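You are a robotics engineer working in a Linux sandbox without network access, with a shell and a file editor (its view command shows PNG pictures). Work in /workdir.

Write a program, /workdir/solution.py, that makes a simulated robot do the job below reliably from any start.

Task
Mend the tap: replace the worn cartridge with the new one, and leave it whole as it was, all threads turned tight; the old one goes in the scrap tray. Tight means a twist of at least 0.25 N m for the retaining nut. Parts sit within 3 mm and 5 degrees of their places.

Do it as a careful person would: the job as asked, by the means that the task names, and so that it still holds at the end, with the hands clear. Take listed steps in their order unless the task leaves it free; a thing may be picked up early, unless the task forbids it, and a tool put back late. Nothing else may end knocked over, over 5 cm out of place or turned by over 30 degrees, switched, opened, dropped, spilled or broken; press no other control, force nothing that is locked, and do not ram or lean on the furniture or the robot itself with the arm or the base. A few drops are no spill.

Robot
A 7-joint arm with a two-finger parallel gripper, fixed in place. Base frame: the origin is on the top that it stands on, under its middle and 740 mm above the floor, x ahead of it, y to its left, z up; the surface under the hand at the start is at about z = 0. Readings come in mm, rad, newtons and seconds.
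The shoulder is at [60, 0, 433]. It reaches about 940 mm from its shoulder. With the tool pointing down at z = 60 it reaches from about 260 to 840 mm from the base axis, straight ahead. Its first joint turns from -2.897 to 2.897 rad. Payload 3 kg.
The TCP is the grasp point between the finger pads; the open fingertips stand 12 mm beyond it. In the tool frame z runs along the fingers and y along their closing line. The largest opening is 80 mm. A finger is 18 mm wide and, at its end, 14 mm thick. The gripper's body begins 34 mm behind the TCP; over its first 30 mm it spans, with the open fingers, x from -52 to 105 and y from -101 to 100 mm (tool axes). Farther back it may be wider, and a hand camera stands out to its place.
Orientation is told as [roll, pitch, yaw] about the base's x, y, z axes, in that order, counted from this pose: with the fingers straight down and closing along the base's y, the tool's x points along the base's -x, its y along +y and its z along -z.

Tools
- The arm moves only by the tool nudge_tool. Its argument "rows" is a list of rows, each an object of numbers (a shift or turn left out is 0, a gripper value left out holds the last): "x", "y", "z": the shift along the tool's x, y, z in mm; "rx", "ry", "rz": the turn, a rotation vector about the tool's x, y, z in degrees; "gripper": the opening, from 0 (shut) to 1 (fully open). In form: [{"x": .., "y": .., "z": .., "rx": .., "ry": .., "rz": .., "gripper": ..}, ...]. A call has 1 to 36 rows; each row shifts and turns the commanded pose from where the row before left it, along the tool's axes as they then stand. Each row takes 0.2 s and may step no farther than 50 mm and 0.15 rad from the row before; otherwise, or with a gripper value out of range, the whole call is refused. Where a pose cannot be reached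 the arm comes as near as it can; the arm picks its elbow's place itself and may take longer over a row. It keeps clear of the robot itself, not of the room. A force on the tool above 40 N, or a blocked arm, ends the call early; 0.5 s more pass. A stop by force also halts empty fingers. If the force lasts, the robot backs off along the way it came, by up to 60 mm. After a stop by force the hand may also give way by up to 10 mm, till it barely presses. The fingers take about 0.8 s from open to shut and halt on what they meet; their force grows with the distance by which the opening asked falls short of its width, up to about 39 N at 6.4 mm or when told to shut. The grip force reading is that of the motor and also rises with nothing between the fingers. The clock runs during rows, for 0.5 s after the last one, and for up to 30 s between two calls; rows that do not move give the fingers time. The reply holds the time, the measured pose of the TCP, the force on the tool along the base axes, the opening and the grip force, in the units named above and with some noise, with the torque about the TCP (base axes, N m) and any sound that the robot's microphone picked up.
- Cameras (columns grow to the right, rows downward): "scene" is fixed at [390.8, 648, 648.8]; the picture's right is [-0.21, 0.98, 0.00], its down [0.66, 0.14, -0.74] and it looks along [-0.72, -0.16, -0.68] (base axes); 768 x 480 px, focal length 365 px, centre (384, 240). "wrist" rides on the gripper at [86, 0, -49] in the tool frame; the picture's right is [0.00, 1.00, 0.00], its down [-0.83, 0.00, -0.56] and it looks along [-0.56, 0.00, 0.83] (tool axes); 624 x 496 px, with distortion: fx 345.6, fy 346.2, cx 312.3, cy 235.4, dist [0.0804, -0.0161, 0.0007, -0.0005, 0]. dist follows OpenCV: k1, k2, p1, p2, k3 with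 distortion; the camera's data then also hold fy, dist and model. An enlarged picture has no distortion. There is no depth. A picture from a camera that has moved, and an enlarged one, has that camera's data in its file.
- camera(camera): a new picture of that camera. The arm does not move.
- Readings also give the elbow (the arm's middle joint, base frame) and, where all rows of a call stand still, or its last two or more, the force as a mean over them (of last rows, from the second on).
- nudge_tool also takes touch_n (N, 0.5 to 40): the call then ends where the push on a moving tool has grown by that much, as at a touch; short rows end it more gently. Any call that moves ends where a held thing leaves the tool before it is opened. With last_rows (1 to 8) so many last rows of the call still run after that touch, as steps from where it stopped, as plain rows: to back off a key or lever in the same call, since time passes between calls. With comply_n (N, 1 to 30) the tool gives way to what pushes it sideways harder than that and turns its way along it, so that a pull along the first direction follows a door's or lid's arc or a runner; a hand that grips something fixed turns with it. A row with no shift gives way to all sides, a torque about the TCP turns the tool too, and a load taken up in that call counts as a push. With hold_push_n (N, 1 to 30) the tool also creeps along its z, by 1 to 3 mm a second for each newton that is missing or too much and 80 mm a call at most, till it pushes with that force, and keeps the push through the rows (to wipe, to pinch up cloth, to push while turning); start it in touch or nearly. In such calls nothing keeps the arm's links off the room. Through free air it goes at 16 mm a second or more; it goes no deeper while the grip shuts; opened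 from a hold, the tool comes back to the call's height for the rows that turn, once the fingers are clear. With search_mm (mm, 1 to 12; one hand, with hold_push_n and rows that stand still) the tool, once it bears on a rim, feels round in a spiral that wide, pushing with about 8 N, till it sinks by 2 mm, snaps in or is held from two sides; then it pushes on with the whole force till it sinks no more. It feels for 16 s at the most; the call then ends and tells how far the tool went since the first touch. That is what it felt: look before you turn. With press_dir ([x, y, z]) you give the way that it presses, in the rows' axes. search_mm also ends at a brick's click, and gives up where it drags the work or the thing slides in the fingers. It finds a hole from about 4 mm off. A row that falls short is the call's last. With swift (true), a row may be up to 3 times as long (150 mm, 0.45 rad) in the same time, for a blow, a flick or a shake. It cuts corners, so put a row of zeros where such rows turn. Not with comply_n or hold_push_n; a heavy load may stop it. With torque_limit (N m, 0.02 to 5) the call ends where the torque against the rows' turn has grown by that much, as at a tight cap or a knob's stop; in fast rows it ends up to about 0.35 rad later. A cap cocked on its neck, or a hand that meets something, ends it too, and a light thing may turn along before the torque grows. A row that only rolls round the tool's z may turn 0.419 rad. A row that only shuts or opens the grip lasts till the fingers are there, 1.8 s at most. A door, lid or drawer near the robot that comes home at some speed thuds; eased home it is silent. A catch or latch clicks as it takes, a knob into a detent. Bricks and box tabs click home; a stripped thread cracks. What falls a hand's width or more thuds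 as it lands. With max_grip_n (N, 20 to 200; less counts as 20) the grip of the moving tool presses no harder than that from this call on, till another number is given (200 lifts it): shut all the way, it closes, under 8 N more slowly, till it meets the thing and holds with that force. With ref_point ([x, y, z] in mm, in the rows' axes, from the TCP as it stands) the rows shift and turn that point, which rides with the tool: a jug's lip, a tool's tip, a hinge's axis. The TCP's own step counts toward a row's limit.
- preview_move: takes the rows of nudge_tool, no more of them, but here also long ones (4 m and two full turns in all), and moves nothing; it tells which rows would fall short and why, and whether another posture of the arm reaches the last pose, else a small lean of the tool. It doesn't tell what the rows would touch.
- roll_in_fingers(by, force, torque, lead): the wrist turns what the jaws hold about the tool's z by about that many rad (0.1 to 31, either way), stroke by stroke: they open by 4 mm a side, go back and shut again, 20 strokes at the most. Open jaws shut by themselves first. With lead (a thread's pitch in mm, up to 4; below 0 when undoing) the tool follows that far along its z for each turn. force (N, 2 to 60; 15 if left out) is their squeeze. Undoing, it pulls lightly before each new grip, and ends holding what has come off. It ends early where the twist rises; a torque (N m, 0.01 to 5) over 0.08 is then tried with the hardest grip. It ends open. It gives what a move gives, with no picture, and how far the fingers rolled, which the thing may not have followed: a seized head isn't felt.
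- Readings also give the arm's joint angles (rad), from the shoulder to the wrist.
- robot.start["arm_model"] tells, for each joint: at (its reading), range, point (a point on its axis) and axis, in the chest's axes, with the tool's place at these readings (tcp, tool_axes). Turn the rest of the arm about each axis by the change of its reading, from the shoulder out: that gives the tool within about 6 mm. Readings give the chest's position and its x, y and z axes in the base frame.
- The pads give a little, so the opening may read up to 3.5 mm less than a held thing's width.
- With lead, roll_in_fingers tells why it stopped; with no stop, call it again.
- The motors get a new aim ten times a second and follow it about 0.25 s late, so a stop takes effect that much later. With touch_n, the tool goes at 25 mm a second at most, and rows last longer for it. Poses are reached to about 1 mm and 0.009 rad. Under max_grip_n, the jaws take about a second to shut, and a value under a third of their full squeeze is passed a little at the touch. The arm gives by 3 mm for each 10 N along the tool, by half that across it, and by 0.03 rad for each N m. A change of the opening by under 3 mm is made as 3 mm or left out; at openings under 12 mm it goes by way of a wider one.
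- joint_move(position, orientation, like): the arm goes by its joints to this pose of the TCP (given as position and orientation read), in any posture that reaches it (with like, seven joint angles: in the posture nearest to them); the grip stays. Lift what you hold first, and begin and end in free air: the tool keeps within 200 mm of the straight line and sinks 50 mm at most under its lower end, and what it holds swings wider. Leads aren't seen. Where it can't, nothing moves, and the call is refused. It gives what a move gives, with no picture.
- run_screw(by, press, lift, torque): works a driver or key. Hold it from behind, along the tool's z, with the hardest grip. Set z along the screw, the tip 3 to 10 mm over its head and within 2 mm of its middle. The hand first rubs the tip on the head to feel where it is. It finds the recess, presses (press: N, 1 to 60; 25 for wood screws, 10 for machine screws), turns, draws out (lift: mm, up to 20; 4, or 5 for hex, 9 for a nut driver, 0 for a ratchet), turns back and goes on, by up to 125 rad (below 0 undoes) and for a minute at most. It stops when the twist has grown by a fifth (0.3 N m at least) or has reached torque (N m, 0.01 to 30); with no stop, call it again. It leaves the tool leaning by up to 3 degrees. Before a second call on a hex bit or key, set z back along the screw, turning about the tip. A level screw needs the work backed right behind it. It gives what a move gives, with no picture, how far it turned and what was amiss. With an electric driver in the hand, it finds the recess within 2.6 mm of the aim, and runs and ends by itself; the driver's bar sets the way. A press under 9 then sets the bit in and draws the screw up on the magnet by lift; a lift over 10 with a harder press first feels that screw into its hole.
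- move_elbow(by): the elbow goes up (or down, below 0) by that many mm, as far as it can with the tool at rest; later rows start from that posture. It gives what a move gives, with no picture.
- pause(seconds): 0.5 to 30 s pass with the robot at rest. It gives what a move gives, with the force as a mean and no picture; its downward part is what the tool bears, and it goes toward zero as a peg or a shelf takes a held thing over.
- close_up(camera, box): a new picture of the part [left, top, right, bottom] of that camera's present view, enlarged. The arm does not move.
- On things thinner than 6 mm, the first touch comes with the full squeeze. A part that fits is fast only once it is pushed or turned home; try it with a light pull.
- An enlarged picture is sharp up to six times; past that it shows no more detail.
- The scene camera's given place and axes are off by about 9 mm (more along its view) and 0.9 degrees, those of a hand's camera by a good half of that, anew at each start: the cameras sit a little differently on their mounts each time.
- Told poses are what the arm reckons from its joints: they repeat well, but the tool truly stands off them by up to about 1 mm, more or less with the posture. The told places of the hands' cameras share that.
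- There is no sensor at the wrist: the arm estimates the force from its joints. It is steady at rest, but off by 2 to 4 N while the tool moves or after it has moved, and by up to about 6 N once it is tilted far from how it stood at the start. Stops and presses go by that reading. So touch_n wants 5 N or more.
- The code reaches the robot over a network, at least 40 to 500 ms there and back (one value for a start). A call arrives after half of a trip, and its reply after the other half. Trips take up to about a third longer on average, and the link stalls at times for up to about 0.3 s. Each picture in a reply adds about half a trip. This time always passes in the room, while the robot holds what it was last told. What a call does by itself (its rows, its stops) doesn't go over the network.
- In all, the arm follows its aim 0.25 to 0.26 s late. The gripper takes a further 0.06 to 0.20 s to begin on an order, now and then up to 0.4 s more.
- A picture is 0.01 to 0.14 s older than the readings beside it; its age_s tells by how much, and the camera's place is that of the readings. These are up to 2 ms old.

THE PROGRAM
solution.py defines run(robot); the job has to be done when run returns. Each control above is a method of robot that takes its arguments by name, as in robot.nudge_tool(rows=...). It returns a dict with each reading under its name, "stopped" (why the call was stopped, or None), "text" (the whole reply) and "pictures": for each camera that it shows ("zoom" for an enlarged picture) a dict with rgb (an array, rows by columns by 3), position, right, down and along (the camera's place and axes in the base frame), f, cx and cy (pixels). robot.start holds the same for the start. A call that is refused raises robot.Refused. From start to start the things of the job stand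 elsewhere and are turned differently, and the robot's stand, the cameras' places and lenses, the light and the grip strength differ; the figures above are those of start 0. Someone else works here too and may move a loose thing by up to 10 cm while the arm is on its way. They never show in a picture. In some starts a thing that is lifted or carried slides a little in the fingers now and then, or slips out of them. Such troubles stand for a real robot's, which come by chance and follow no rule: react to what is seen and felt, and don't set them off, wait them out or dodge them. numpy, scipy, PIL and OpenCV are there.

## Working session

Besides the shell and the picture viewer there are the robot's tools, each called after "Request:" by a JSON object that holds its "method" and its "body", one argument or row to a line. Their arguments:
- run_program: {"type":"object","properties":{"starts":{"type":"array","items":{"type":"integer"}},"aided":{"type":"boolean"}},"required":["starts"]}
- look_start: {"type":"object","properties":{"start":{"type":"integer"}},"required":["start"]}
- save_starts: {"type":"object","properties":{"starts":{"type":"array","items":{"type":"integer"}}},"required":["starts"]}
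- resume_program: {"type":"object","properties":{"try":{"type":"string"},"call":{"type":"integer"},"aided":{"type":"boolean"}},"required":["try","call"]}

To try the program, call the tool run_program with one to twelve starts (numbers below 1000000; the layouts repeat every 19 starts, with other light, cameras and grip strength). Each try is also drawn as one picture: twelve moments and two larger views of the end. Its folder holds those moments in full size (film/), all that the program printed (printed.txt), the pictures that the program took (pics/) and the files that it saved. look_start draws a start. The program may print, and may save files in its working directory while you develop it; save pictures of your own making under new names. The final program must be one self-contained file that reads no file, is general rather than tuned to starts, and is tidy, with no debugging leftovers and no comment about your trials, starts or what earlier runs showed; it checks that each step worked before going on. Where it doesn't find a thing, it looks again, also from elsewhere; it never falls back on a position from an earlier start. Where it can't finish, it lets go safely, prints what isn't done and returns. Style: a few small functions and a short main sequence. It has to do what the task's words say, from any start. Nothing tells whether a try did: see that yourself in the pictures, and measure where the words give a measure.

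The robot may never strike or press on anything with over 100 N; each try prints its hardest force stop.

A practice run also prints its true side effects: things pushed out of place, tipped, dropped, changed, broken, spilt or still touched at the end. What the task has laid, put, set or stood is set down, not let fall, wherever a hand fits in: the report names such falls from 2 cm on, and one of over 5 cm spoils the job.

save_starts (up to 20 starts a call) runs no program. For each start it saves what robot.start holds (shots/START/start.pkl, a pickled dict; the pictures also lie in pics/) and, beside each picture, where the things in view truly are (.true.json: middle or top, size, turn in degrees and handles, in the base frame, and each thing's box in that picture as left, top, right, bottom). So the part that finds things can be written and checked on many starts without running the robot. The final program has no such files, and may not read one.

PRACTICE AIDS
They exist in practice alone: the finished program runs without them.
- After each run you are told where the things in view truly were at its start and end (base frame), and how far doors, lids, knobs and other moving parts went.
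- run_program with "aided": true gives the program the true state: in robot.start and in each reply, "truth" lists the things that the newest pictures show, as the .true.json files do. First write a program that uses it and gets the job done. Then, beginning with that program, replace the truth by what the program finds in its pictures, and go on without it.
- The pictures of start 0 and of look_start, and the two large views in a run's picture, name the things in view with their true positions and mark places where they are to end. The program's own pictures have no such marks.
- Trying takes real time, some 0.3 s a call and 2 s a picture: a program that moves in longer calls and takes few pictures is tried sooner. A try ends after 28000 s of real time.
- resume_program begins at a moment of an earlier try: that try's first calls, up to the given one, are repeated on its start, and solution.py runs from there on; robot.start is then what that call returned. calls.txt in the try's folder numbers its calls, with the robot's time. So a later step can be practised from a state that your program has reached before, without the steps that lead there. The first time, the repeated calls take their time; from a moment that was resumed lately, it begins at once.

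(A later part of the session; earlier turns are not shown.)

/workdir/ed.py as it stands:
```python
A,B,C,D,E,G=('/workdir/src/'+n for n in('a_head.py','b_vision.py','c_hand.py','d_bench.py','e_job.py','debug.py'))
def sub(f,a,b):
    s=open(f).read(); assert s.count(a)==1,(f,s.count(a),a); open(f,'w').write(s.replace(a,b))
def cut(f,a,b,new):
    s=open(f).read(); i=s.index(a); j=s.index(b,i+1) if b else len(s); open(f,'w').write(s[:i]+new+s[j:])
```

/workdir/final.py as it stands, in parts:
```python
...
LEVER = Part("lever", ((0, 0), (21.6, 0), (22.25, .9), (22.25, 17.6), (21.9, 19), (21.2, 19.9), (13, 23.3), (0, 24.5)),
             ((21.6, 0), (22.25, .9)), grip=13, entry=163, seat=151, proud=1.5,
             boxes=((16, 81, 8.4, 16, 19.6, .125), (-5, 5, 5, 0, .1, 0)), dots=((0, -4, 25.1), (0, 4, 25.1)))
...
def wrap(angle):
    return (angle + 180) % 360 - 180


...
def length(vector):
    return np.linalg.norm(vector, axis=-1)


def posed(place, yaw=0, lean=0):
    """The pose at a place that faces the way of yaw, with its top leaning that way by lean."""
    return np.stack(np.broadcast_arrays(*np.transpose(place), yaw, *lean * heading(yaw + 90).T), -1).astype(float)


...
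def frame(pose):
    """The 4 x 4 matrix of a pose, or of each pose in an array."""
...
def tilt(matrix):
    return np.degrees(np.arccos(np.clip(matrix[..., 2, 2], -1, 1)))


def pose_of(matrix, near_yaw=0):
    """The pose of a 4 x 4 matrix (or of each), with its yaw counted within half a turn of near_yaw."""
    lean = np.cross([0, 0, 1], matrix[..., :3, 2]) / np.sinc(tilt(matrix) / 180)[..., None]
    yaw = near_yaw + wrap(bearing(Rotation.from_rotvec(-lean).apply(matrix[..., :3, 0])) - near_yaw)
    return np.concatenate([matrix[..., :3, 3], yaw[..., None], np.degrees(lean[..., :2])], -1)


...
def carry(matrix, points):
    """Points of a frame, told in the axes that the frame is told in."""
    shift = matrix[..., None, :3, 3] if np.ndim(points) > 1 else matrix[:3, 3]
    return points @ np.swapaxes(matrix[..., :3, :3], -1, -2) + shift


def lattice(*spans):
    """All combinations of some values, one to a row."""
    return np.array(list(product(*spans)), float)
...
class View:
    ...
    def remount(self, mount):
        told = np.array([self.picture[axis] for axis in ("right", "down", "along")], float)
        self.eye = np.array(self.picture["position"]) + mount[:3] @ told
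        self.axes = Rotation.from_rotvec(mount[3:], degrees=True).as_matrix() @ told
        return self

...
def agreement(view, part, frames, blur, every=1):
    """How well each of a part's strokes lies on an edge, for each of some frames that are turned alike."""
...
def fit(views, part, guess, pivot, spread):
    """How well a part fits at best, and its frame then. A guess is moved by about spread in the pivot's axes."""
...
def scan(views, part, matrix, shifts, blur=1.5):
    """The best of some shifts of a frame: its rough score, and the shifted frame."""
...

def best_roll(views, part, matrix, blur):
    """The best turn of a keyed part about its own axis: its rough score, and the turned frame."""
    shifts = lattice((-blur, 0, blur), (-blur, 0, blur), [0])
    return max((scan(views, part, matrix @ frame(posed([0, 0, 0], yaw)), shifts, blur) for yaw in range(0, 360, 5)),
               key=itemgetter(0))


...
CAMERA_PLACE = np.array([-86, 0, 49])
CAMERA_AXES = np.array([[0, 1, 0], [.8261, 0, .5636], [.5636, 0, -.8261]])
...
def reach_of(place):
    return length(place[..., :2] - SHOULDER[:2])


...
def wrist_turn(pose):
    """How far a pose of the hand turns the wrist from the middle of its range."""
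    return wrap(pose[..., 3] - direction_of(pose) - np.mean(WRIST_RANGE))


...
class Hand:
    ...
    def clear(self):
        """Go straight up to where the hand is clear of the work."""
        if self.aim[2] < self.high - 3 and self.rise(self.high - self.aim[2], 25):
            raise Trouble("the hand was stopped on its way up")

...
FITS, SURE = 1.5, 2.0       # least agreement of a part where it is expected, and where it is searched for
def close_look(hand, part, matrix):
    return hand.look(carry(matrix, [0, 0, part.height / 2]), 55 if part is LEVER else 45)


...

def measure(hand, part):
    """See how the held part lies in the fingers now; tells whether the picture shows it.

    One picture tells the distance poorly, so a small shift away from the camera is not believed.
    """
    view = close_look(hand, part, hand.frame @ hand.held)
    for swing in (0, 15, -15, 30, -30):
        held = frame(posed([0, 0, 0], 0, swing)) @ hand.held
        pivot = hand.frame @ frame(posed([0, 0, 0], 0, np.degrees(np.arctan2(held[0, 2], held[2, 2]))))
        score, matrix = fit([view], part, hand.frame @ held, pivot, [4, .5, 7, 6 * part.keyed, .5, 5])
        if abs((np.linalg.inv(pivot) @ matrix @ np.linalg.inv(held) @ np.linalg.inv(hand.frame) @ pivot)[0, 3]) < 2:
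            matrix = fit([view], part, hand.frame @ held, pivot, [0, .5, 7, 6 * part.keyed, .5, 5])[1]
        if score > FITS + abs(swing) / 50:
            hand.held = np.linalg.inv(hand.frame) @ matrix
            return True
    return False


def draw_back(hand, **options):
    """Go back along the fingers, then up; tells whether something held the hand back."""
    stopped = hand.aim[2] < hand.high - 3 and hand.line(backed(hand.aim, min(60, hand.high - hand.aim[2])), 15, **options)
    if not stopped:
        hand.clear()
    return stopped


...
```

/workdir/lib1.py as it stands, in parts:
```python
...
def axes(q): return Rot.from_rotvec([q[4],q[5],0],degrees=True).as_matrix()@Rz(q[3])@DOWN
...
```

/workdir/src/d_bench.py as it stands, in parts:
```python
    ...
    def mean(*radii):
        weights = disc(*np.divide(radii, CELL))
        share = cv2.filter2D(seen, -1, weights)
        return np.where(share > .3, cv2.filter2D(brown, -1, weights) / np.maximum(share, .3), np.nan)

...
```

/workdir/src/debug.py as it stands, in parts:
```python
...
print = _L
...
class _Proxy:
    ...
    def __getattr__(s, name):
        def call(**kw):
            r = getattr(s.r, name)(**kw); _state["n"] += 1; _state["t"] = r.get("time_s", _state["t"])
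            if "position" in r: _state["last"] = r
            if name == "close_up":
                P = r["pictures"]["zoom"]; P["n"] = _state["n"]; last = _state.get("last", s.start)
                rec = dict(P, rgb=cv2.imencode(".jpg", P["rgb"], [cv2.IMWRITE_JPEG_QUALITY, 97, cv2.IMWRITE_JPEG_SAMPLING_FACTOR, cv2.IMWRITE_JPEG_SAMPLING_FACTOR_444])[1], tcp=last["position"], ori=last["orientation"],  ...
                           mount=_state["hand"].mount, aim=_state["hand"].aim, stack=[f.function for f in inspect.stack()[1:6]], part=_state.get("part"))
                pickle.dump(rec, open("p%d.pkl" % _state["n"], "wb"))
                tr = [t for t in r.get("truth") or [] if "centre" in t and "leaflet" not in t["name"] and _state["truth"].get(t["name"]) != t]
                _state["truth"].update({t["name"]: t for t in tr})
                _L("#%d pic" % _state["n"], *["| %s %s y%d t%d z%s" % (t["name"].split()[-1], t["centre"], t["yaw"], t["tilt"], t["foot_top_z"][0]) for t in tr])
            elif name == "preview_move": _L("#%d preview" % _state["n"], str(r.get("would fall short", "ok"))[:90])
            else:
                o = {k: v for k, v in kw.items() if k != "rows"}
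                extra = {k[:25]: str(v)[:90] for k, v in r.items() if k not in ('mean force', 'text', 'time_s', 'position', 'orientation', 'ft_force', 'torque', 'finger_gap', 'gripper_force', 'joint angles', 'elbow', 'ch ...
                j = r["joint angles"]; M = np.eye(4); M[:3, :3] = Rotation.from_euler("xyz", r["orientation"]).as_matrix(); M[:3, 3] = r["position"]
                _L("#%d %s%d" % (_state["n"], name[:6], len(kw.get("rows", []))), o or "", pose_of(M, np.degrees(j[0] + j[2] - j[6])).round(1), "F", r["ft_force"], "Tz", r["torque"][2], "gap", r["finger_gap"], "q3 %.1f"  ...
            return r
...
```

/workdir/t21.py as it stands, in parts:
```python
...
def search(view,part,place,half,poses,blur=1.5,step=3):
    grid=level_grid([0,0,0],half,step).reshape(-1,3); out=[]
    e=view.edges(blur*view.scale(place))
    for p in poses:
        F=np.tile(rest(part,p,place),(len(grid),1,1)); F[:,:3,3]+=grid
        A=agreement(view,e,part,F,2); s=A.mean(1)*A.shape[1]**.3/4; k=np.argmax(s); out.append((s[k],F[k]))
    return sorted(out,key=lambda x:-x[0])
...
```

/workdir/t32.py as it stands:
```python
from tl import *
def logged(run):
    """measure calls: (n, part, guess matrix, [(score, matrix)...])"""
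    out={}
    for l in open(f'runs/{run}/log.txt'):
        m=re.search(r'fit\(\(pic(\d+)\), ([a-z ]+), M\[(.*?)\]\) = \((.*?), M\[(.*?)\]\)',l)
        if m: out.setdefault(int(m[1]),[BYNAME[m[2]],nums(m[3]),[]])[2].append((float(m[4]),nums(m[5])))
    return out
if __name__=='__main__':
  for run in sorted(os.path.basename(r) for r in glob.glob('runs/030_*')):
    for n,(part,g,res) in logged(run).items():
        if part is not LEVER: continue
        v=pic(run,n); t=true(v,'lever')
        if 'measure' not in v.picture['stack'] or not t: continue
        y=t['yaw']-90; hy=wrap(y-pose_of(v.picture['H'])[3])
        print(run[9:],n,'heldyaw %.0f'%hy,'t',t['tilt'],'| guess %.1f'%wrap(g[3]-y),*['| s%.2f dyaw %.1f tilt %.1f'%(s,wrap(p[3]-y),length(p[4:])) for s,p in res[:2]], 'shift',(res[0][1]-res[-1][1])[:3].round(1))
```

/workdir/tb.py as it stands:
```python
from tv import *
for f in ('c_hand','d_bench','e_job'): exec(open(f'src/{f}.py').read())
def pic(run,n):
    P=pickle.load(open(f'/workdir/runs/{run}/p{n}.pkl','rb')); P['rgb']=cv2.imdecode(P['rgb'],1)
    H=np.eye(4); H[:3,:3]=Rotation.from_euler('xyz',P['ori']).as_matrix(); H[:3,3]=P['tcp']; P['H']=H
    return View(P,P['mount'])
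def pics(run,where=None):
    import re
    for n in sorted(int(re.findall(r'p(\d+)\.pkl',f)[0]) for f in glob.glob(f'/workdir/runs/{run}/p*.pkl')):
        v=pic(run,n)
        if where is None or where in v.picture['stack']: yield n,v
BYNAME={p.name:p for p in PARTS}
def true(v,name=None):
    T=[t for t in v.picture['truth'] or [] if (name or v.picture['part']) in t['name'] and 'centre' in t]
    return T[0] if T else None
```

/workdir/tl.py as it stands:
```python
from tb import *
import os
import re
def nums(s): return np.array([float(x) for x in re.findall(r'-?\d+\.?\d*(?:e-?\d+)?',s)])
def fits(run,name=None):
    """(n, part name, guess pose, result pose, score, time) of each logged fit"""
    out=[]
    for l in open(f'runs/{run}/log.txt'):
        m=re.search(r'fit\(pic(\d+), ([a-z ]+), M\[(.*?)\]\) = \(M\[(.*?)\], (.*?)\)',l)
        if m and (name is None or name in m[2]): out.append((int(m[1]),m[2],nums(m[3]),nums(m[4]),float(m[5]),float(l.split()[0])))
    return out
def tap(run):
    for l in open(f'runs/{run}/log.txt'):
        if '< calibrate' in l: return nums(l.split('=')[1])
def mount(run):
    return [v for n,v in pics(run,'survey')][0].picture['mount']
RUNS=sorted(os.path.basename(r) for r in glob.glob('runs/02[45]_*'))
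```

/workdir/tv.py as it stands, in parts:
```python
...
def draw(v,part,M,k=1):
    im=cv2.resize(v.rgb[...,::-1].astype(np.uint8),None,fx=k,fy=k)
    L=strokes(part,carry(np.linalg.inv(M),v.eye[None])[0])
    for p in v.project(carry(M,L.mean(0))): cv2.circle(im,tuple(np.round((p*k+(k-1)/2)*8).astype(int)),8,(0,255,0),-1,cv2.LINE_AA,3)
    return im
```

```bash
cd /workdir && cat > t33.py <<'EOF'
import re,glob,sys,collections
for pat in sys.argv[1:]:
  for f in sorted(glob.glob(f'runs/{pat}*/log.txt')):
    out=[];cur=None
    for l in open(f):
        m=re.search(r'> insert\((.*?)\)',l)
        if m: cur=[m[1].split()[-1],0]; out.append(cur)
        if cur and re.search(r"nudge_\d+ \{'touch_n': 7\}",l): cur[1]+=1
    print(f.split('/')[1],' '.join(f'{a}{b}' for a,b in out[:9]))
EOF
python3 t33.py 025 026 027 028 029 030
```

```text
025_start20 0.44]0 -0.01]0 -0.11]0 -0.04]0 -0.46]0 0.34]0 0.65]0 0.38]0
025_start22 
025_start23 -0.06]0 -0.15]0 ]0 ]0 ]0 -0.02]0 -0.14]0 -1.93]0
025_start24 
025_start25 0.32]0 ]0 ]0 -0.11]0 -0.29]0 0.11]0 -0.17]0
025_start27 -0.04]0 0.13]0 0.11]0 ]0 ]0 -0.11]0
025_start29 ]0 0.16]0 ]0 -0.11]0 -0.23]0 -0.17]0 ]0
025_start30 
025_start31 0.32]0 -0.37]0 -0.11]0 0.23]0 0.23]0 -0.17]0 ]0
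025_start32 0.14]0 ]0 0.23]0 0.11]0 0.11]0 0.11]0 -0.06]0
025_start33 
025_start34 0.34]0 -0.04]0 -0.13]0 -0.38]0 -0.96]0 -2.81]0 -2.94]0
026_start1 
026_start10 
026_start12 
026_start14 
026_start15 
026_start17 
026_start2 
026_start4 
026_start5 
026_start6 
026_start7 
026_start8 
027_start4 
028_start38 cartridge1 nut1 ring1 dome1 lever1
028_start41 
028_start47 
028_start51 
028_start54 
028_start56 
029_start0 
029_start16 
029_start3 
029_start9 
030_start41 cartridge0 cartridge1 nut1 ring1 dome1 lever1
030_start47 cartridge0 cartridge1 nut1 ring1 dome1 lever1
030_start51 cartridge0 cartridge1 nut1 ring1 dome1 lever7
030_start54 cartridge9 cartridge1 nut1 ring1 dome1 lever1
030_start56 cartridge1 nut1 ring1 dome1 lever1
030_start58 cartridge2 nut1 ring1 dome1 lever1
030_start59 cartridge1 nut1 ring1 dome1 lever1
030_start62 cartridge1 nut1 ring1 dome1 lever1
030_start64 cartridge5 nut1 ring1 ring1 ring2 ring1 ring1 ring1 ring1
030_start68 cartridge1 nut1 ring1 dome1 lever1
030_start72 cartridge1 nut1 ring1 dome1 lever0 lever1
030_start73 cartridge1 nut1 ring1 dome0 dome0 dome0 dome0 dome0 dome0
```

```bash
cd /workdir && grep "< calibrate" runs/030_start{64,58}/log.txt; for r in 030_start64 030_start58; do awk '/> insert\(new/{p=1} /check_home\(new/{p=0} p' runs/$r/log.txt | grep "touch_n': 7\|pic |\|measure" | sed 's/  */ /g; s/stopped.*//' | cut -c1-130; grep -A6 "> check_home(new" runs/$r/log.txt | grep "pic" | cut -c1-200; done
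```

```text
runs/030_start64/log.txt:  38.9  < calibrate = [371.88 139.84   0.   -45.02   0.     0.  ]
runs/030_start58/log.txt:  24.2  < calibrate = [406.97 174.12   0.   -45.04   0.     0.  ]
 442.1 #242 pic | cartridge [512.0, 60.0, 212.0] y-94 t0 z175.0
 442.1 < measure(new cartridge) = True M[ -9.75 0.33 -43.9 -16.56 0.2 9.92]
 449.6 #244 pic | cartridge [375.0, 135.0, 216.0] y45 t0 z179.0
 449.6 < measure(new cartridge) = True M[ -9.8 0.42 -43.95 -14.88 0.31 9.97]
 454.2 #247 pic | cartridge [375.0, 136.0, 166.0] y43 t0 z129.0
 454.2 < measure(new cartridge) = True M[ -9.85 0.33 -43.96 -14.73 0.22 10.03]
 459.6 #250 nudge_26 {'touch_n': 7} [372.5 138.8 167.4 -30. -5.4 -8.8] F [1.1, -0.4, -1.7] Tz 0.11 gap 32.5 q3 0.6 
 462.0 #253 pic | cartridge [373.0, 136.0, 166.0] y41 t1 z129.0
 462.0 < measure(new cartridge) = True M[ -9.02 -0.27 -44.03 -14.53 -0.07 8.97]
 467.7 #256 nudge_26 {'touch_n': 7} [370.9 139.8 166.2 -32.2 -4.8 -7.4] F [-1.1, -1.4, 0.4] Tz 0.07 gap 32.8 q3 0.6 
 470.1 #259 pic | cartridge [372.0, 138.0, 166.0] y44 t0 z129.0
 470.1 < measure(new cartridge) = True M[ -9.06 -0.21 -44.03 -14.46 -0.02 9.03]
 475.3 #262 nudge_26 {'touch_n': 7} [370.5 140. 165.6 -28.2 -4.3 -7.8] F [-0.8, -0.6, -2.3] Tz 0.15 gap 32.8 q3 0.6 
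 477.8 #265 pic | cartridge [372.0, 138.0, 166.0] y43 t0 z129.0
 477.8 < measure(new cartridge) = True M[ -9.1 -0.31 -44.03 -14.17 -0.13 9.07]
 483.2 #268 nudge_26 {'touch_n': 7} [371.3 140.2 166.5 -30.9 -4.6 -7.6] F [-1.8, -1.5, 3.2] Tz 0.1 gap 32.8 q3 0.6 
 485.6 #271 pic | cartridge [370.0, 139.0, 166.0] y42 t0 z129.0
 485.6 < measure(new cartridge) = True M[ -9.14 -0.3 -44.01 -14.52 -0.14 9.12]
 494.9 #274 nudge_26 {'touch_n': 7} [369.7 140.1 142.5 -30. -4.5 -7.5] F [-0.1, -1.2, 1.0] Tz 0.06 gap 32.8 q3 -0.1 
 501.5    #278 pic | cartridge [371.0, 138.0, 129.0] y43 t0 z92.0
 501.5    < fit((pic278), new cartridge, M[371.88 139.84  92.   -45.02   0.     0.  ]) = (3.08, M[371.28 140.02  92.29 -46.13   0.     0.  ])
 501.5   > pick_up(retaining nut)
 325.6 #201 pic | cartridge [628.0, 501.0, 212.0] y-31 t0 z175.0
 325.6 < measure(new cartridge) = True M[ -0.85 0.19 -44.2 -179.88 -0.07 0.08]
 329.4 #203 pic | cartridge [406.0, 173.0, 217.0] y43 t0 z180.0
 329.4 < measure(new cartridge) = True M[ -0.85 0.19 -44.25 179.97 -0.06 0.08]
 333.2 #206 pic | cartridge [407.0, 173.0, 166.0] y43 t0 z129.0
 333.2 < measure(new cartridge) = True M[ -0.88 0.22 -44.25 178.46 -0.04 0.13]
 337.8 #209 nudge_26 {'touch_n': 7} [405.4 175.4 161.1 136.5 -0.1 0.2] F [0.8, 1.5, 0.8] Tz 0.01 gap 33.8 q3 0.1 
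 339.8 #212 pic | cartridge [407.0, 172.0, 166.0] y43 t0 z129.0
 339.8 < measure(new cartridge) = True M[ -0.89 0.2 -44.27 179.95 -0.08 0.14]
 348.2 #215 nudge_26 {'touch_n': 7} [405.3 175. 137.7 132.9 -0.1 -0.2] F [1.5, 1.9, 0.7] Tz 0.03 gap 33.8 q3 0.0 
 353.2    #219 pic | cartridge [407.0, 173.0, 129.0] y42 t0 z92.0
 353.2    < fit((pic219), new cartridge, M[406.97 174.12  92.   -45.04   0.     0.  ]) = (2.91, M[407.35 174.24  92.15 -47.52   0.     0.  ])
 353.2   > pick_up(retaining nut)
```

```bash
cd /workdir && export OMP_NUM_THREADS=1 && cp -r src tmp/src_v3 && python3 - <<'EOF'
from ed import *
sub(B,'''def best_roll(views, part, matrix, blur):
    """The best turn of a keyed part about its own axis: its rough score, and the turned frame."""
    shifts = lattice((-blur, 0, blur), (-blur, 0, blur), [0])
    return max((scan(views, part, matrix @ frame(posed([0, 0, 0], yaw)), shifts, blur) for yaw in range(0, 360, 5)),
               key=itemgetter(0))
''','''def best_roll(views, part, matrix, blur, yaws=range(0, 360, 5)):
    """The best turn of a keyed part about its own axis: its rough score, and the turned frame."""
    shifts = lattice((-blur, 0, blur), (-blur, 0, blur), [0])
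    return max((scan(views, part, matrix @ frame(posed([0, 0, 0], yaw)), shifts, blur) for yaw in yaws), key=itemgetter(0))
''')
cut(E,'def measure(hand, part):','def draw_back','''def fit_in_hand(view, hand, part, held):
    """How well a held part fits as far as the picture reaches, and its frame in the hand then."""
    pivot = hand.frame @ frame(posed([0, 0, 0], 0, np.degrees(np.arctan2(held[0, 2], held[2, 2]))))
    score, matrix = fit([view], part, hand.frame @ held, pivot, [4, .5, 7, 4 * part.keyed, .5, 5])
    if part.keyed:
        rolled = best_roll([view], part, matrix, .25, range(-24, 25))[1]
        score, matrix = max((score, matrix), fit([view], part, rolled, pivot, [1, .3, 1, 1, .3, 2]), key=itemgetter(0))
    shown = np.mean(agreement(view, part, matrix[None], .2) != 0)
    return score / max(shown, .4), np.linalg.inv(hand.frame) @ matrix


def measure(hand, part):
    """See how the held part lies in the fingers now; tells whether the picture shows it.

    One picture tells the distance poorly, so a small shift along the camera's view is not believed.
    """
    view = close_look(hand, part, hand.frame @ hand.held)
    for swing in (0, 15, -15, 30, -30):
        score, held = fit_in_hand(view, hand, part, frame(posed([0, 0, 0], 0, swing)) @ hand.held)
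        if score > FITS + .2 + abs(swing) / 50:
            shift = (held @ np.linalg.inv(hand.held))[0, 3]
            held[:3, 3] -= shift * (abs(shift) < 2) * CAMERA_AXES[2] * [1.77, 0, .8]
            hand.held = held
            return True
    return False


''')
sub(E,"held[:3, 3] -= shift * (abs(shift) < 2) * CAMERA_AXES[2] * [1.77, 0, .8]","held[:3, 3] -= shift * (abs(shift) < 2) * CAMERA_PLACE / CAMERA_PLACE[0]")
EOF
cat > t34.py <<'EOF'
from t32 import *
import sys
class FH:
    def __init__(s,v):
        P=v.picture; axes=np.array([P[a] for a in('right','down','along')]).T@CAMERA_AXES
        s.frame=np.vstack([np.c_[axes,P['position']-axes@CAMERA_PLACE],[0,0,0,1]]); s.v=v
    def look(s,*a): return s.v
rng=np.random.default_rng(int(sys.argv[1])); runs=sorted(os.path.basename(r) for r in glob.glob('runs/030_*'))[int(sys.argv[1])::2]
for run in runs:
    cnt={}
    for n,(part,g,res) in logged(run).items():
        v=pic(run,n); t=true(v,part.name)
        if 'measure' not in v.picture['stack'] or not t: continue
        cnt[part]=cnt.get(part,0)+1
        if cnt[part]>(7 if part.keyed else 2): continue
        h=FH(v); G=frame(g); 
        if part.keyed: G=G@frame(posed([0,0,0],rng.uniform(-9,9)))
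        h.held=np.linalg.inv(h.frame)@G; t0=time.process_time()
        s=fit_in_hand(v,h,part,h.held)[0]; dt=time.process_time()-t0
        ok=measure(h,part); M=h.frame@h.held; p=pose_of(M); old=res[min(1,len(res)-1)][1]
        foot=lambda M:carry(M,part.skin)[:,2].min()-t['foot_top_z'][0]
        print(run[9:],n,part.name.replace(' ','_'),int(ok),'%.2f'%s,'yaw %.1f %.1f'%((wrap(p[3]-t['yaw']+90),wrap(old[3]-t['yaw']+90)) if part.keyed else (0,0)),'tilt %.1f %.1f'%(tilt(M)-t['tilt'],length(old[4:])-t['tilt']),'z %.1f %.1f'%(foot(M),foot(frame(old))),'dxy %.1f'%length(p[:2]-old[:2]),'cpu %.1f'%dt,flush=True)
EOF
(timeout 560 python3 t34.py 0 > tmp/t34a.txt 2>&1 &  timeout 560 python3 t34.py 1 > tmp/t34b.txt 2>&1; wait)
cat > s34.py <<'EOF'
import numpy as np,collections
D=collections.defaultdict(list)
for l in open('tmp/t34a.txt').readlines()+open('tmp/t34b.txt').readlines():
    w=l.split()
    try: r=[float(w[i]) for i in (3,4,6,7,9,10,12,13,15,17)]
    except: print(l.strip()); continue
    D[w[2]].append(r)
    if abs(r[2])>2 or r[0]==0 or r[1]<2 or abs(r[4])>2.5: print(l.strip())
for k,v in D.items():
    v=np.array(v); print(k,len(v),'score min %.2f'%v[:,1].min(),'rms',np.sqrt((v[:,2:]**2).mean(0)).round(2),'mean z',v[:,6:8].mean(0).round(2))
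EOF
python3 s34.py
```

```text
41 178 worn_cartridge 1 3.63 yaw -4.1 -1.6 tilt 0.5 0.4 z 0.4 0.4 dxy 0.1 cpu 0.6
51 213 new_cartridge 1 3.45 yaw 0.2 0.9 tilt 2.6 3.9 z -2.2 -0.9 dxy 0.5 cpu 0.6
56 174 worn_cartridge 1 3.89 yaw -4.0 0.6 tilt -0.4 -0.3 z 0.4 0.4 dxy 0.1 cpu 0.6
56 178 worn_cartridge 1 3.63 yaw -4.1 2.6 tilt -0.7 -0.6 z 0.6 0.5 dxy 0.1 cpu 0.7
64 182 worn_cartridge 1 3.44 yaw 2.4 2.8 tilt 0.5 0.4 z 0.6 0.6 dxy 0.0 cpu 0.7
64 244 new_cartridge 1 3.53 yaw 2.3 2.1 tilt 0.5 0.5 z 0.5 0.5 dxy 0.0 cpu 0.6
64 247 new_cartridge 1 2.46 yaw 2.2 2.3 tilt 2.9 0.4 z -1.1 -0.5 dxy 2.4 cpu 0.7
64 253 new_cartridge 1 2.52 yaw 1.6 2.1 tilt 2.6 -0.4 z -1.0 -0.3 dxy 2.3 cpu 0.7
64 259 new_cartridge 1 2.50 yaw 3.4 2.8 tilt 2.8 0.3 z -0.8 -0.2 dxy 2.3 cpu 0.7
72 46 lever 1 3.04 yaw -3.5 0.5 tilt 3.0 0.3 z -0.5 0.2 dxy 1.1 cpu 0.4
72 51 lever 1 2.64 yaw -3.4 -0.7 tilt 1.6 0.1 z 0.2 0.7 dxy 0.6 cpu 0.4
72 361 lever 1 2.57 yaw 4.2 3.8 tilt 4.6 3.5 z -2.2 -1.7 dxy 0.3 cpu 0.4
47 213 new_cartridge 1 3.23 yaw 2.4 0.4 tilt 1.0 0.4 z -0.6 0.1 dxy 0.9 cpu 0.7
62 223 new_cartridge 1 3.85 yaw 2.1 2.8 tilt 0.2 0.5 z 1.0 0.9 dxy 0.2 cpu 0.6
68 190 worn_cartridge 1 3.31 yaw 2.3 -1.1 tilt 0.3 0.2 z 0.6 0.7 dxy 0.1 cpu 0.6
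lever 58 score min 2.57 rms [1.   0.92 1.22 1.02 1.09 1.11 0.63 0.4 ] mean z [0.23 0.29]
dome 24 score min 2.66 rms [0.   0.   0.49 0.61 0.46 0.58 0.28 0.3 ] mean z [-0.09 -0.09]
limiter_ring 24 score min 2.99 rms [0.   0.   0.36 0.33 0.37 0.4  0.05 0.28] mean z [0.19 0.21]
retaining_nut 24 score min 3.50 rms [0.   0.   0.47 0.5  0.59 0.55 0.18 0.3 ] mean z [0.34 0.33]
worn_cartridge 24 score min 2.99 rms [1.8  2.82 0.41 0.47 0.55 0.56 0.43 0.68] mean z [0.34 0.44]
new_cartridge 54 score min 2.46 rms [1.21 5.04 0.85 0.99 0.6  0.64 0.82 0.67] mean z [0.02 0.17]
```

```bash
cd /workdir && export OMP_NUM_THREADS=1 && cat > t35.py <<'EOF'
from t32 import *
ims=[]
for run,n,k in [('030_start72',46,0),('030_start72',359,-1),('030_start56',390,-1),('030_start58',361,-1),('030_start59',362,0),('030_start64',47,0)]:
    v=pic(run,n); part,g,res=logged(run)[n]; M=frame(g if k<0 else res[0][1])
    im=draw(v,part,M,1.0); ims.append(im[:496,:624])
cv2.imwrite('tmp/a.png',np.vstack([np.hstack(ims[:3]),np.hstack(ims[3:])]))
EOF
python3 t35.py && echo ok
```

```text
ok
```

View /workdir/tmp/a.png

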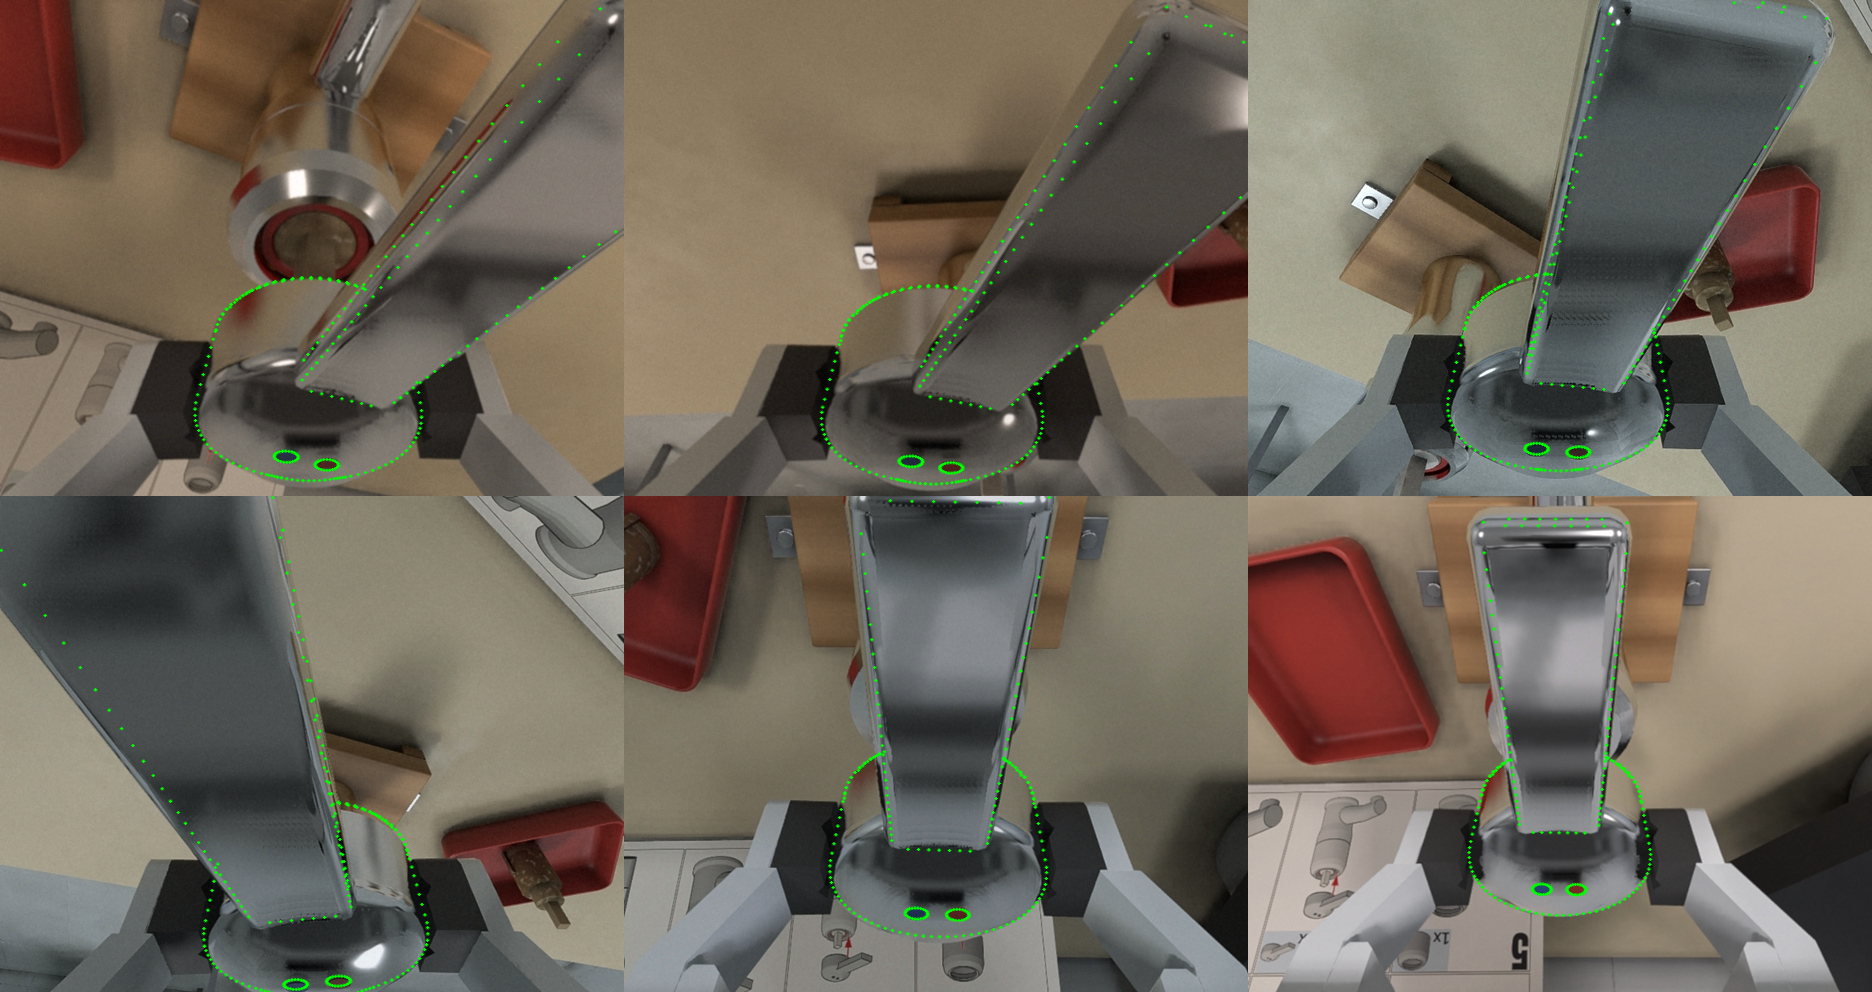

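```bash
cd /workdir && export OMP_NUM_THREADS=1 && python3 - <<'EOF'
from ed import *
cut(E,'def fit_in_hand','def measure','''def fit_in_hand(view, hand, part, held):
    """How well a held part fits as far as the picture reaches, and its frame in the hand then."""
    pivot = hand.frame @ frame(posed([0, 0, 0], 0, np.degrees(np.arctan2(held[0, 2], held[2, 2]))))
    guesses, spread = [hand.frame @ held], [4, .5, 7, 3 * part.keyed, .5, 5]
    if part.keyed:
        guesses += [guesses[0] @ frame(posed([0, 0, 0], yaw)) for yaw in (-12, -6, 6, 12)]
    score, matrix = max((fit([view], part, guess, pivot, spread) for guess in guesses), key=itemgetter(0))
    shown = np.mean(agreement(view, part, matrix[None], .2) != 0)
    return score / max(shown, .4), np.linalg.inv(hand.frame) @ matrix


''')
EOF
cat > t36.py <<'EOF'
from t32 import *
import sys
class FH:
    def __init__(s,v):
        P=v.picture; axes=np.array([P[a] for a in('right','down','along')]).T@CAMERA_AXES
        s.frame=np.vstack([np.c_[axes,P['position']-axes@CAMERA_PLACE],[0,0,0,1]]); s.v=v
    def look(s,*a): return s.v
data=[]
for run in sorted(os.path.basename(r) for r in glob.glob('runs/030_*')):
    c=0
    for n,(part,g,res) in logged(run).items():
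        if part is not LEVER: continue
        v=pic(run,n); t=true(v,part.name)
        if 'measure' not in v.picture['stack'] or not t: continue
        c+=1
        if c<=5 or '72' in run: data.append((run,n,v,t,g))
V={'old':LEVER.boxes,'stub':((16,30,8.4,16,19.6,.125),),'none':((-5,5,5,0,.1,0),),'fat':((16,82,9.1,14.2,19.2,.125),),'both':((16,81,8.3,16,19.8,.125),(16,82,9.1,14.2,18.6,.125)),'fat2':((16,81.5,8.9,14.5,19.6,.125),)}
for name in sys.argv[1:]:
    part=replace(LEVER,boxes=V[name]); rng=np.random.default_rng(0); E=[]
    for run,n,v,t,g in data:
        h=FH(v); g=g.copy(); g[3]=t['yaw']-90+rng.uniform(-3,3); G=frame(g)
        s,M=fit([v],part,G,h.frame,[4,.5,7,3,.5,5]); p=pose_of(M); hy=abs(wrap(p[3]-pose_of(h.frame)[3]-180))
        E.append([hy,wrap(p[3]-t['yaw']+90),tilt(M)-t['tilt'],s,length(p[:2]-g[:2])])
    E=np.array(E); k=E[:,0]>8
    print(name,'straight',np.sqrt((E[~k,1:]**2).mean(0)).round(2),'max',abs(E[~k,1:3]).max(0).round(1),'| side',np.sqrt((E[k,1:]**2).mean(0)).round(2),'max',abs(E[k,1:3]).max(0).round(1),flush=True)
EOF
python3 t36.py old stub none & python3 t36.py fat both fat2; wait
```

```text
fat straight [0.37 1.11 2.86 2.56] max [0.8 1.8] | side [1.28 1.36 2.86 1.76] max [2.2 2.8]
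old straight [0.39 0.99 2.82 0.75] max [0.9 2.7] | side [1.49 1.46 2.71 1.49] max [4.1 4.4]
stub straight [1.26 2.71 2.31 2.57] max [ 2.4 13.7] | side [1.23 1.24 2.09 1.82] max [2.8 2.4]
both straight [0.3  0.89 2.87 0.95] max [0.7 2.6] | side [1.46 1.46 2.78 1.76] max [3.4 2.9]
none straight [1.08 2.24 2.31 2.56] max [ 2.9 10.4] | side [2.71 2.02 2.05 1.71] max [8.4 4.5]
fat2 straight [0.32 1.05 2.87 2.17] max [0.7 1.9] | side [1.32 1.29 2.78 1.96] max [3.  2.4]
```

```bash
cd /workdir && export OMP_NUM_THREADS=1 && cat > t37.py <<'EOF'
from tl import *
seen={}
for r in sorted(glob.glob('runs/0[23]*_start*')):
    r=os.path.basename(r); s=int(r.split('start')[1])
    try: t=tap(r)
    except Exception: continue
    if t is None or len(t)!=6: continue
    seen[s%19]=(s,t[:2].round(),t[3].round(),reach_of(t).round(),wrist_turn(posed(t[:3],t[3]+180)).round())
for k in sorted(seen): print(k,*seen[k])
EOF
python3 t37.py; grep -h "joints allow" runs/030_start72/log.txt | head -2;  ./lg 030_start72 738 757 200 | grep nudge
```

```text
0 38 [113. 361.] 0.0 365.0 53.0
1 58 [407. 174.] -45.0 388.0 63.0
2 59 [ 359. -264.] -90.0 399.0 86.0
3 41 [443. 462.] -225.0 600.0 -140.0
4 4 [ 409. -165.] -90.0 386.0 70.0
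5 62 [ 411. -213.] -90.0 410.0 76.0
6 6 [336. 174.] -45.0 327.0 58.0
7 64 [372. 140.] -45.0 342.0 66.0
8 8 [ 411. -264.] -90.0 439.0 82.0
9 47 [371. 209.] -45.0 374.0 56.0
10 10 [ 210. -300.] -135.0 335.0 63.0
11 68 [336. 244.] -45.0 368.0 48.0
12 12 [406. 105.] -45.0 362.0 73.0
13 51 [334. 244.] -45.0 367.0 48.0
14 14 [372. 139.] -45.0 341.0 66.0
15 72 [300. 604.] -225.0 650.0 -158.0
16 73 [ 409. -115.] -90.0 368.0 63.0
17 17 [213. 360.] -0.0 391.0 68.0
18 56 [371. 534.] -225.0 618.0 -150.0
 738.5 #384 nudge_5 [370.9 480. 194.6 150.6 0.1 0.1] F [-1.6, 2.0, -2.8] Tz 0.09 gap 44.1 q3 -0.1 
 745.1 #386 nudge_24 [301.9 603.3 193.9 -24.6 0.2 -0.3] F [-0.5, 1.5, -3.1] Tz 0.0 gap 44.1 q3 -0.6 
 747.0 #388 nudge_1 [301.6 603.3 189.8 -27.3 -1. -1.8] F [-0.2, 1.5, -2.1] Tz 0.17 gap 44.1 q3 -0.7 
 748.2 #389 nudge_1 {'touch_n': 8} [301.7 603.4 189.6 -27.3 -0.9 -1.9] F [-0.4, 1.9, -2.1] Tz 0.16 gap 44.1 q3 -0.7 
 750.3 #391 nudge_2 {'touch_n': 8} [301.5 603.1 184.6 -27.3 -0.9 -1.9] F [-0.5, 1.4, -2.5] Tz 0.2 gap 44.1 q3 -0.7 
 751.6 #392 nudge_2 {'touch_n': 8} [301.8 603. 180.7 -27.8 -0.9 -1.9] F [-1.1, 1.5, -2.2] Tz 0.19 gap 44.1 q3 -0.6 
 755.5 #393 nudge_15 {'touch_n': 7} [301. 603.9 167.3 -27.8 -0.8 -1.8] F [-0.7, 1.5, 1.7] Tz 0.24 gap 44.1 q3 -0.6 STOP 15: touch
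 757.0 #394 nudge_2 [301. 603.9 167.2 -27.8 -0.8 -1.8] F [-0.5, 1.9, 0.4] Tz 0.25 gap 60.0 q3 -0.6 
```

```bash
cd /workdir && export OMP_NUM_THREADS=1 && sed -i 's/s=fit_in_hand(v,h,part,h.held)\[0\]; dt=time.process_time()-t0/s=9; dt=0/; s/if cnt\[part\]>(7 if part.keyed else 2)/if cnt[part]>(7 if part.keyed else 0)/' t34.py && (timeout 560 python3 t34.py 0 > tmp/t34a.txt 2>&1 &  timeout 560 python3 t34.py 1 > tmp/t34b.txt 2>&1; wait); python3 s34.py
```

```text
41 178 worn_cartridge 1 9.00 yaw -4.0 -1.6 tilt 0.5 0.4 z 0.4 0.4 dxy 0.1 cpu 0.0
41 182 worn_cartridge 1 9.00 yaw -3.7 1.2 tilt 0.2 0.2 z 0.6 0.6 dxy 0.1 cpu 0.0
51 49 lever 1 9.00 yaw -0.2 0.3 tilt 2.6 0.6 z -1.4 -0.5 dxy 0.5 cpu 0.0
56 174 worn_cartridge 1 9.00 yaw -8.4 0.6 tilt -0.4 -0.3 z 0.4 0.4 dxy 0.1 cpu 0.0
56 178 worn_cartridge 1 9.00 yaw -6.9 2.6 tilt -0.7 -0.6 z 0.5 0.5 dxy 0.1 cpu 0.0
56 213 new_cartridge 1 9.00 yaw 2.7 0.1 tilt 0.4 0.2 z 0.8 0.9 dxy 0.4 cpu 0.0
64 244 new_cartridge 1 9.00 yaw 2.1 2.1 tilt 0.5 0.5 z 0.5 0.5 dxy 0.0 cpu 0.0
64 247 new_cartridge 1 9.00 yaw 1.7 2.3 tilt 2.9 0.4 z -1.1 -0.5 dxy 2.4 cpu 0.0
64 259 new_cartridge 1 9.00 yaw 3.5 2.8 tilt 2.8 0.3 z -0.8 -0.2 dxy 2.3 cpu 0.0
72 46 lever 1 9.00 yaw -3.5 0.5 tilt 2.1 0.3 z -0.2 0.2 dxy 0.9 cpu 0.0
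72 51 lever 1 9.00 yaw -3.4 -0.7 tilt 1.6 0.1 z 0.2 0.7 dxy 0.6 cpu 0.0
72 182 worn_cartridge 1 9.00 yaw -7.0 -1.2 tilt 0.1 0.2 z 1.1 1.0 dxy 0.1 cpu 0.0
47 213 new_cartridge 1 9.00 yaw 2.7 0.4 tilt 1.0 0.4 z -0.6 0.1 dxy 0.9 cpu 0.0
54 228 new_cartridge 1 9.00 yaw 14.2 14.2 tilt 0.2 0.3 z 0.2 0.4 dxy 0.4 cpu 0.0
54 246 new_cartridge 1 9.00 yaw 14.8 14.8 tilt 0.1 -0.5 z -0.3 0.1 dxy 0.5 cpu 0.0
62 221 new_cartridge 1 9.00 yaw 2.4 1.3 tilt 0.1 0.3 z 0.5 0.4 dxy 0.3 cpu 0.0
68 190 worn_cartridge 1 9.00 yaw 2.3 -1.1 tilt 0.3 0.2 z 0.6 0.7 dxy 0.1 cpu 0.0
lever 58 score min 9.00 rms [0.9  0.92 1.17 1.02 1.08 1.11 0.36 0.  ] mean z [0.26 0.29]
worn_cartridge 24 score min 9.00 rms [3.02 2.82 0.41 0.47 0.55 0.56 0.43 0.  ] mean z [0.33 0.44]
new_cartridge 54 score min 9.00 rms [3.09 5.04 0.69 0.99 0.5  0.64 0.81 0.  ] mean z [0.08 0.17]
```

```bash
cd /workdir && export OMP_NUM_THREADS=1 && python3 - <<'EOF'
from ed import *
cut(E,'def fit_in_hand','def measure','''def fit_in_hand(view, hand, part, held):
    """How well a held part fits as far as the picture reaches, and its frame in the hand. It may have slid or rolled."""
    pivot = hand.frame @ frame(posed([0, 0, 0], 0, np.degrees(np.arctan2(held[0, 2], held[2, 2]))))
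    still, slid = [1, .3, 1, part.keyed, .3, 1], [4, .5, 7, 4 * part.keyed, .5, 5]
    fits = [fit([view], part, hand.frame @ held, pivot, spread) for spread in (still, slid)]
    if part.keyed:
        fits += [fit([view], part, best_roll([view], part, matrix, .25, range(-24, 25))[1], pivot, still) for _, matrix in fits]
    best = max(fits, key=itemgetter(0))
    score, matrix = best if best[0] > fits[0][0] + .12 else fits[0]
    shown = np.mean(agreement(view, part, matrix[None], .2) != 0)
    return score / max(shown, .4), np.linalg.inv(hand.frame) @ matrix


''')
EOF
sed -i 's/rng.uniform(-9,9)/rng.uniform(-9,9)*float(sys.argv[2])/' t34.py
for k in 0 1; do (timeout 280 python3 t34.py 0 $k > tmp/t34a.txt 2>&1 &  timeout 280 python3 t34.py 1 $k > tmp/t34b.txt 2>&1; wait); python3 s34.py; echo; done
```

```text
41 178 worn_cartridge 1 9.00 yaw -3.9 -1.6 tilt 0.5 0.4 z 0.4 0.4 dxy 0.1 cpu 0.0
41 182 worn_cartridge 1 9.00 yaw -3.6 1.2 tilt 0.2 0.2 z 0.6 0.6 dxy 0.1 cpu 0.0
56 174 worn_cartridge 1 9.00 yaw -3.3 0.6 tilt -0.4 -0.3 z 0.4 0.4 dxy 0.1 cpu 0.0
64 247 new_cartridge 1 9.00 yaw 2.3 2.3 tilt 0.4 0.4 z -0.5 -0.5 dxy 0.0 cpu 0.0
64 259 new_cartridge 1 9.00 yaw 2.8 2.8 tilt 0.3 0.3 z -0.2 -0.2 dxy 0.0 cpu 0.0
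72 51 lever 1 9.00 yaw -3.4 -0.7 tilt 1.6 0.1 z 0.2 0.7 dxy 0.6 cpu 0.0
72 361 lever 1 9.00 yaw 3.8 3.8 tilt 3.8 3.5 z -1.8 -1.7 dxy 0.2 cpu 0.0
47 213 new_cartridge 1 9.00 yaw 2.6 0.4 tilt 1.0 0.4 z -0.6 0.1 dxy 0.9 cpu 0.0
62 223 new_cartridge 1 9.00 yaw 2.2 2.8 tilt 0.3 0.5 z 1.0 0.9 dxy 0.2 cpu 0.0
lever 58 score min 9.00 rms [0.84 0.92 0.97 1.02 1.12 1.11 0.38 0.  ] mean z [0.32 0.29]
worn_cartridge 24 score min 9.00 rms [1.51 2.82 0.4  0.47 0.54 0.56 0.43 0.  ] mean z [0.33 0.44]
new_cartridge 54 score min 9.00 rms [1.21 5.04 0.42 0.99 0.48 0.64 0.67 0.  ] mean z [0.11 0.17]

41 178 worn_cartridge 1 9.00 yaw -8.4 -1.6 tilt 0.5 0.4 z 0.4 0.4 dxy 0.1 cpu 0.0
41 182 worn_cartridge 1 9.00 yaw -9.5 1.2 tilt 0.1 0.2 z 0.6 0.6 dxy 0.1 cpu 0.0
56 174 worn_cartridge 1 9.00 yaw 2.8 0.6 tilt -0.4 -0.3 z 0.4 0.4 dxy 0.1 cpu 0.0
56 178 worn_cartridge 1 9.00 yaw -3.6 2.6 tilt -0.7 -0.6 z 0.6 0.5 dxy 0.1 cpu 0.0
64 244 new_cartridge 1 9.00 yaw -2.3 2.1 tilt 0.5 0.5 z 0.5 0.5 dxy 0.0 cpu 0.0
64 247 new_cartridge 1 9.00 yaw 2.1 2.3 tilt 0.4 0.4 z -0.5 -0.5 dxy 0.0 cpu 0.0
64 253 new_cartridge 1 9.00 yaw 2.2 2.1 tilt -0.3 -0.4 z -0.3 -0.3 dxy 0.0 cpu 0.0
64 259 new_cartridge 1 9.00 yaw 2.5 2.8 tilt 0.3 0.3 z -0.2 -0.2 dxy 0.0 cpu 0.0
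72 46 lever 1 9.00 yaw -3.6 0.5 tilt 3.0 0.3 z -0.5 0.2 dxy 1.1 cpu 0.0
72 51 lever 1 9.00 yaw -2.5 -0.7 tilt 1.4 0.1 z 0.3 0.7 dxy 0.7 cpu 0.0
72 178 worn_cartridge 1 9.00 yaw -5.3 0.2 tilt -0.4 -0.4 z 0.9 0.8 dxy 0.1 cpu 0.0
72 182 worn_cartridge 1 9.00 yaw -7.4 -1.2 tilt 0.1 0.2 z 1.1 1.0 dxy 0.1 cpu 0.0
72 361 lever 1 9.00 yaw 4.2 3.8 tilt 4.6 3.5 z -2.2 -1.7 dxy 0.3 cpu 0.0
47 221 new_cartridge 1 9.00 yaw 2.4 -1.7 tilt -0.6 -0.2 z 0.6 0.4 dxy 0.3 cpu 0.0
62 191 worn_cartridge 1 9.00 yaw 17.1 -2.5 tilt 0.5 0.3 z 0.9 0.9 dxy 0.2 cpu 0.0
68 185 worn_cartridge 1 9.00 yaw 2.2 -1.3 tilt 0.5 0.4 z 0.0 0.1 dxy 0.1 cpu 0.0
68 190 worn_cartridge 1 9.00 yaw 2.5 -1.1 tilt 0.3 0.2 z 0.6 0.7 dxy 0.1 cpu 0.0
73 207 worn_cartridge 1 9.00 yaw -7.9 -2.1 tilt 0.6 0.4 z -0.2 0.0 dxy 0.7 cpu 0.0
lever 58 score min 9.00 rms [1.02 0.92 1.21 1.02 1.12 1.11 0.38 0.  ] mean z [0.29 0.29]
worn_cartridge 24 score min 9.00 rms [5.2  2.82 0.4  0.47 0.54 0.56 0.43 0.  ] mean z [0.33 0.44]
new_cartridge 54 score min 9.00 rms [1.18 5.04 0.4  0.99 0.47 0.64 0.66 0.  ] mean z [0.12 0.17]
```

```bash
cd /workdir && for r in 030_start54:ring 030_start56:nut 030_start62:nut; do grep -o "| ${r#*:} \[[^|]*" runs/${r%:*}/log.txt | awk '{k=$3" "$4" "$6; if ($8=="z0.0" && k!=p) print; if ($8=="z0.0") p=k}' | head -4; echo; done; ls runs/030_start54 | grep -v pkl; grep -o "| ring \[[^|]*\|| dome \[[^|]*" runs/030_start59/log.txt | awk '$8=="z136.0"||$8=="z104.0"' | uniq | head
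```

```text
| ring [227.0, -235.0, 5.0] y-5 t1 z0.0

| nut [537.0, 510.0, 14.0] y-86 t0 z0.0 
| nut [482.0, 505.0, 14.0] y-86 t0 z0.0
| nut [472.0, 504.0, 14.0] y-86 t0 z0.0

| nut [459.0, -76.0, 14.0] y64 t0 z0.0 
| nut [463.0, -7.0, 14.0] y64 t0 z0.0

calls.txt
film
film.png
log.txt
pics
printed.txt
solution.py
| dome [360.0, -264.0, 126.0] y0 t0 z104.0 
| ring [360.0, -264.0, 140.0] y0 t0 z136.0 
| ring [360.0, -264.0, 140.0] y-7 t0 z136.0
| dome [360.0, -264.0, 126.0] y-6 t0 z104.0
```

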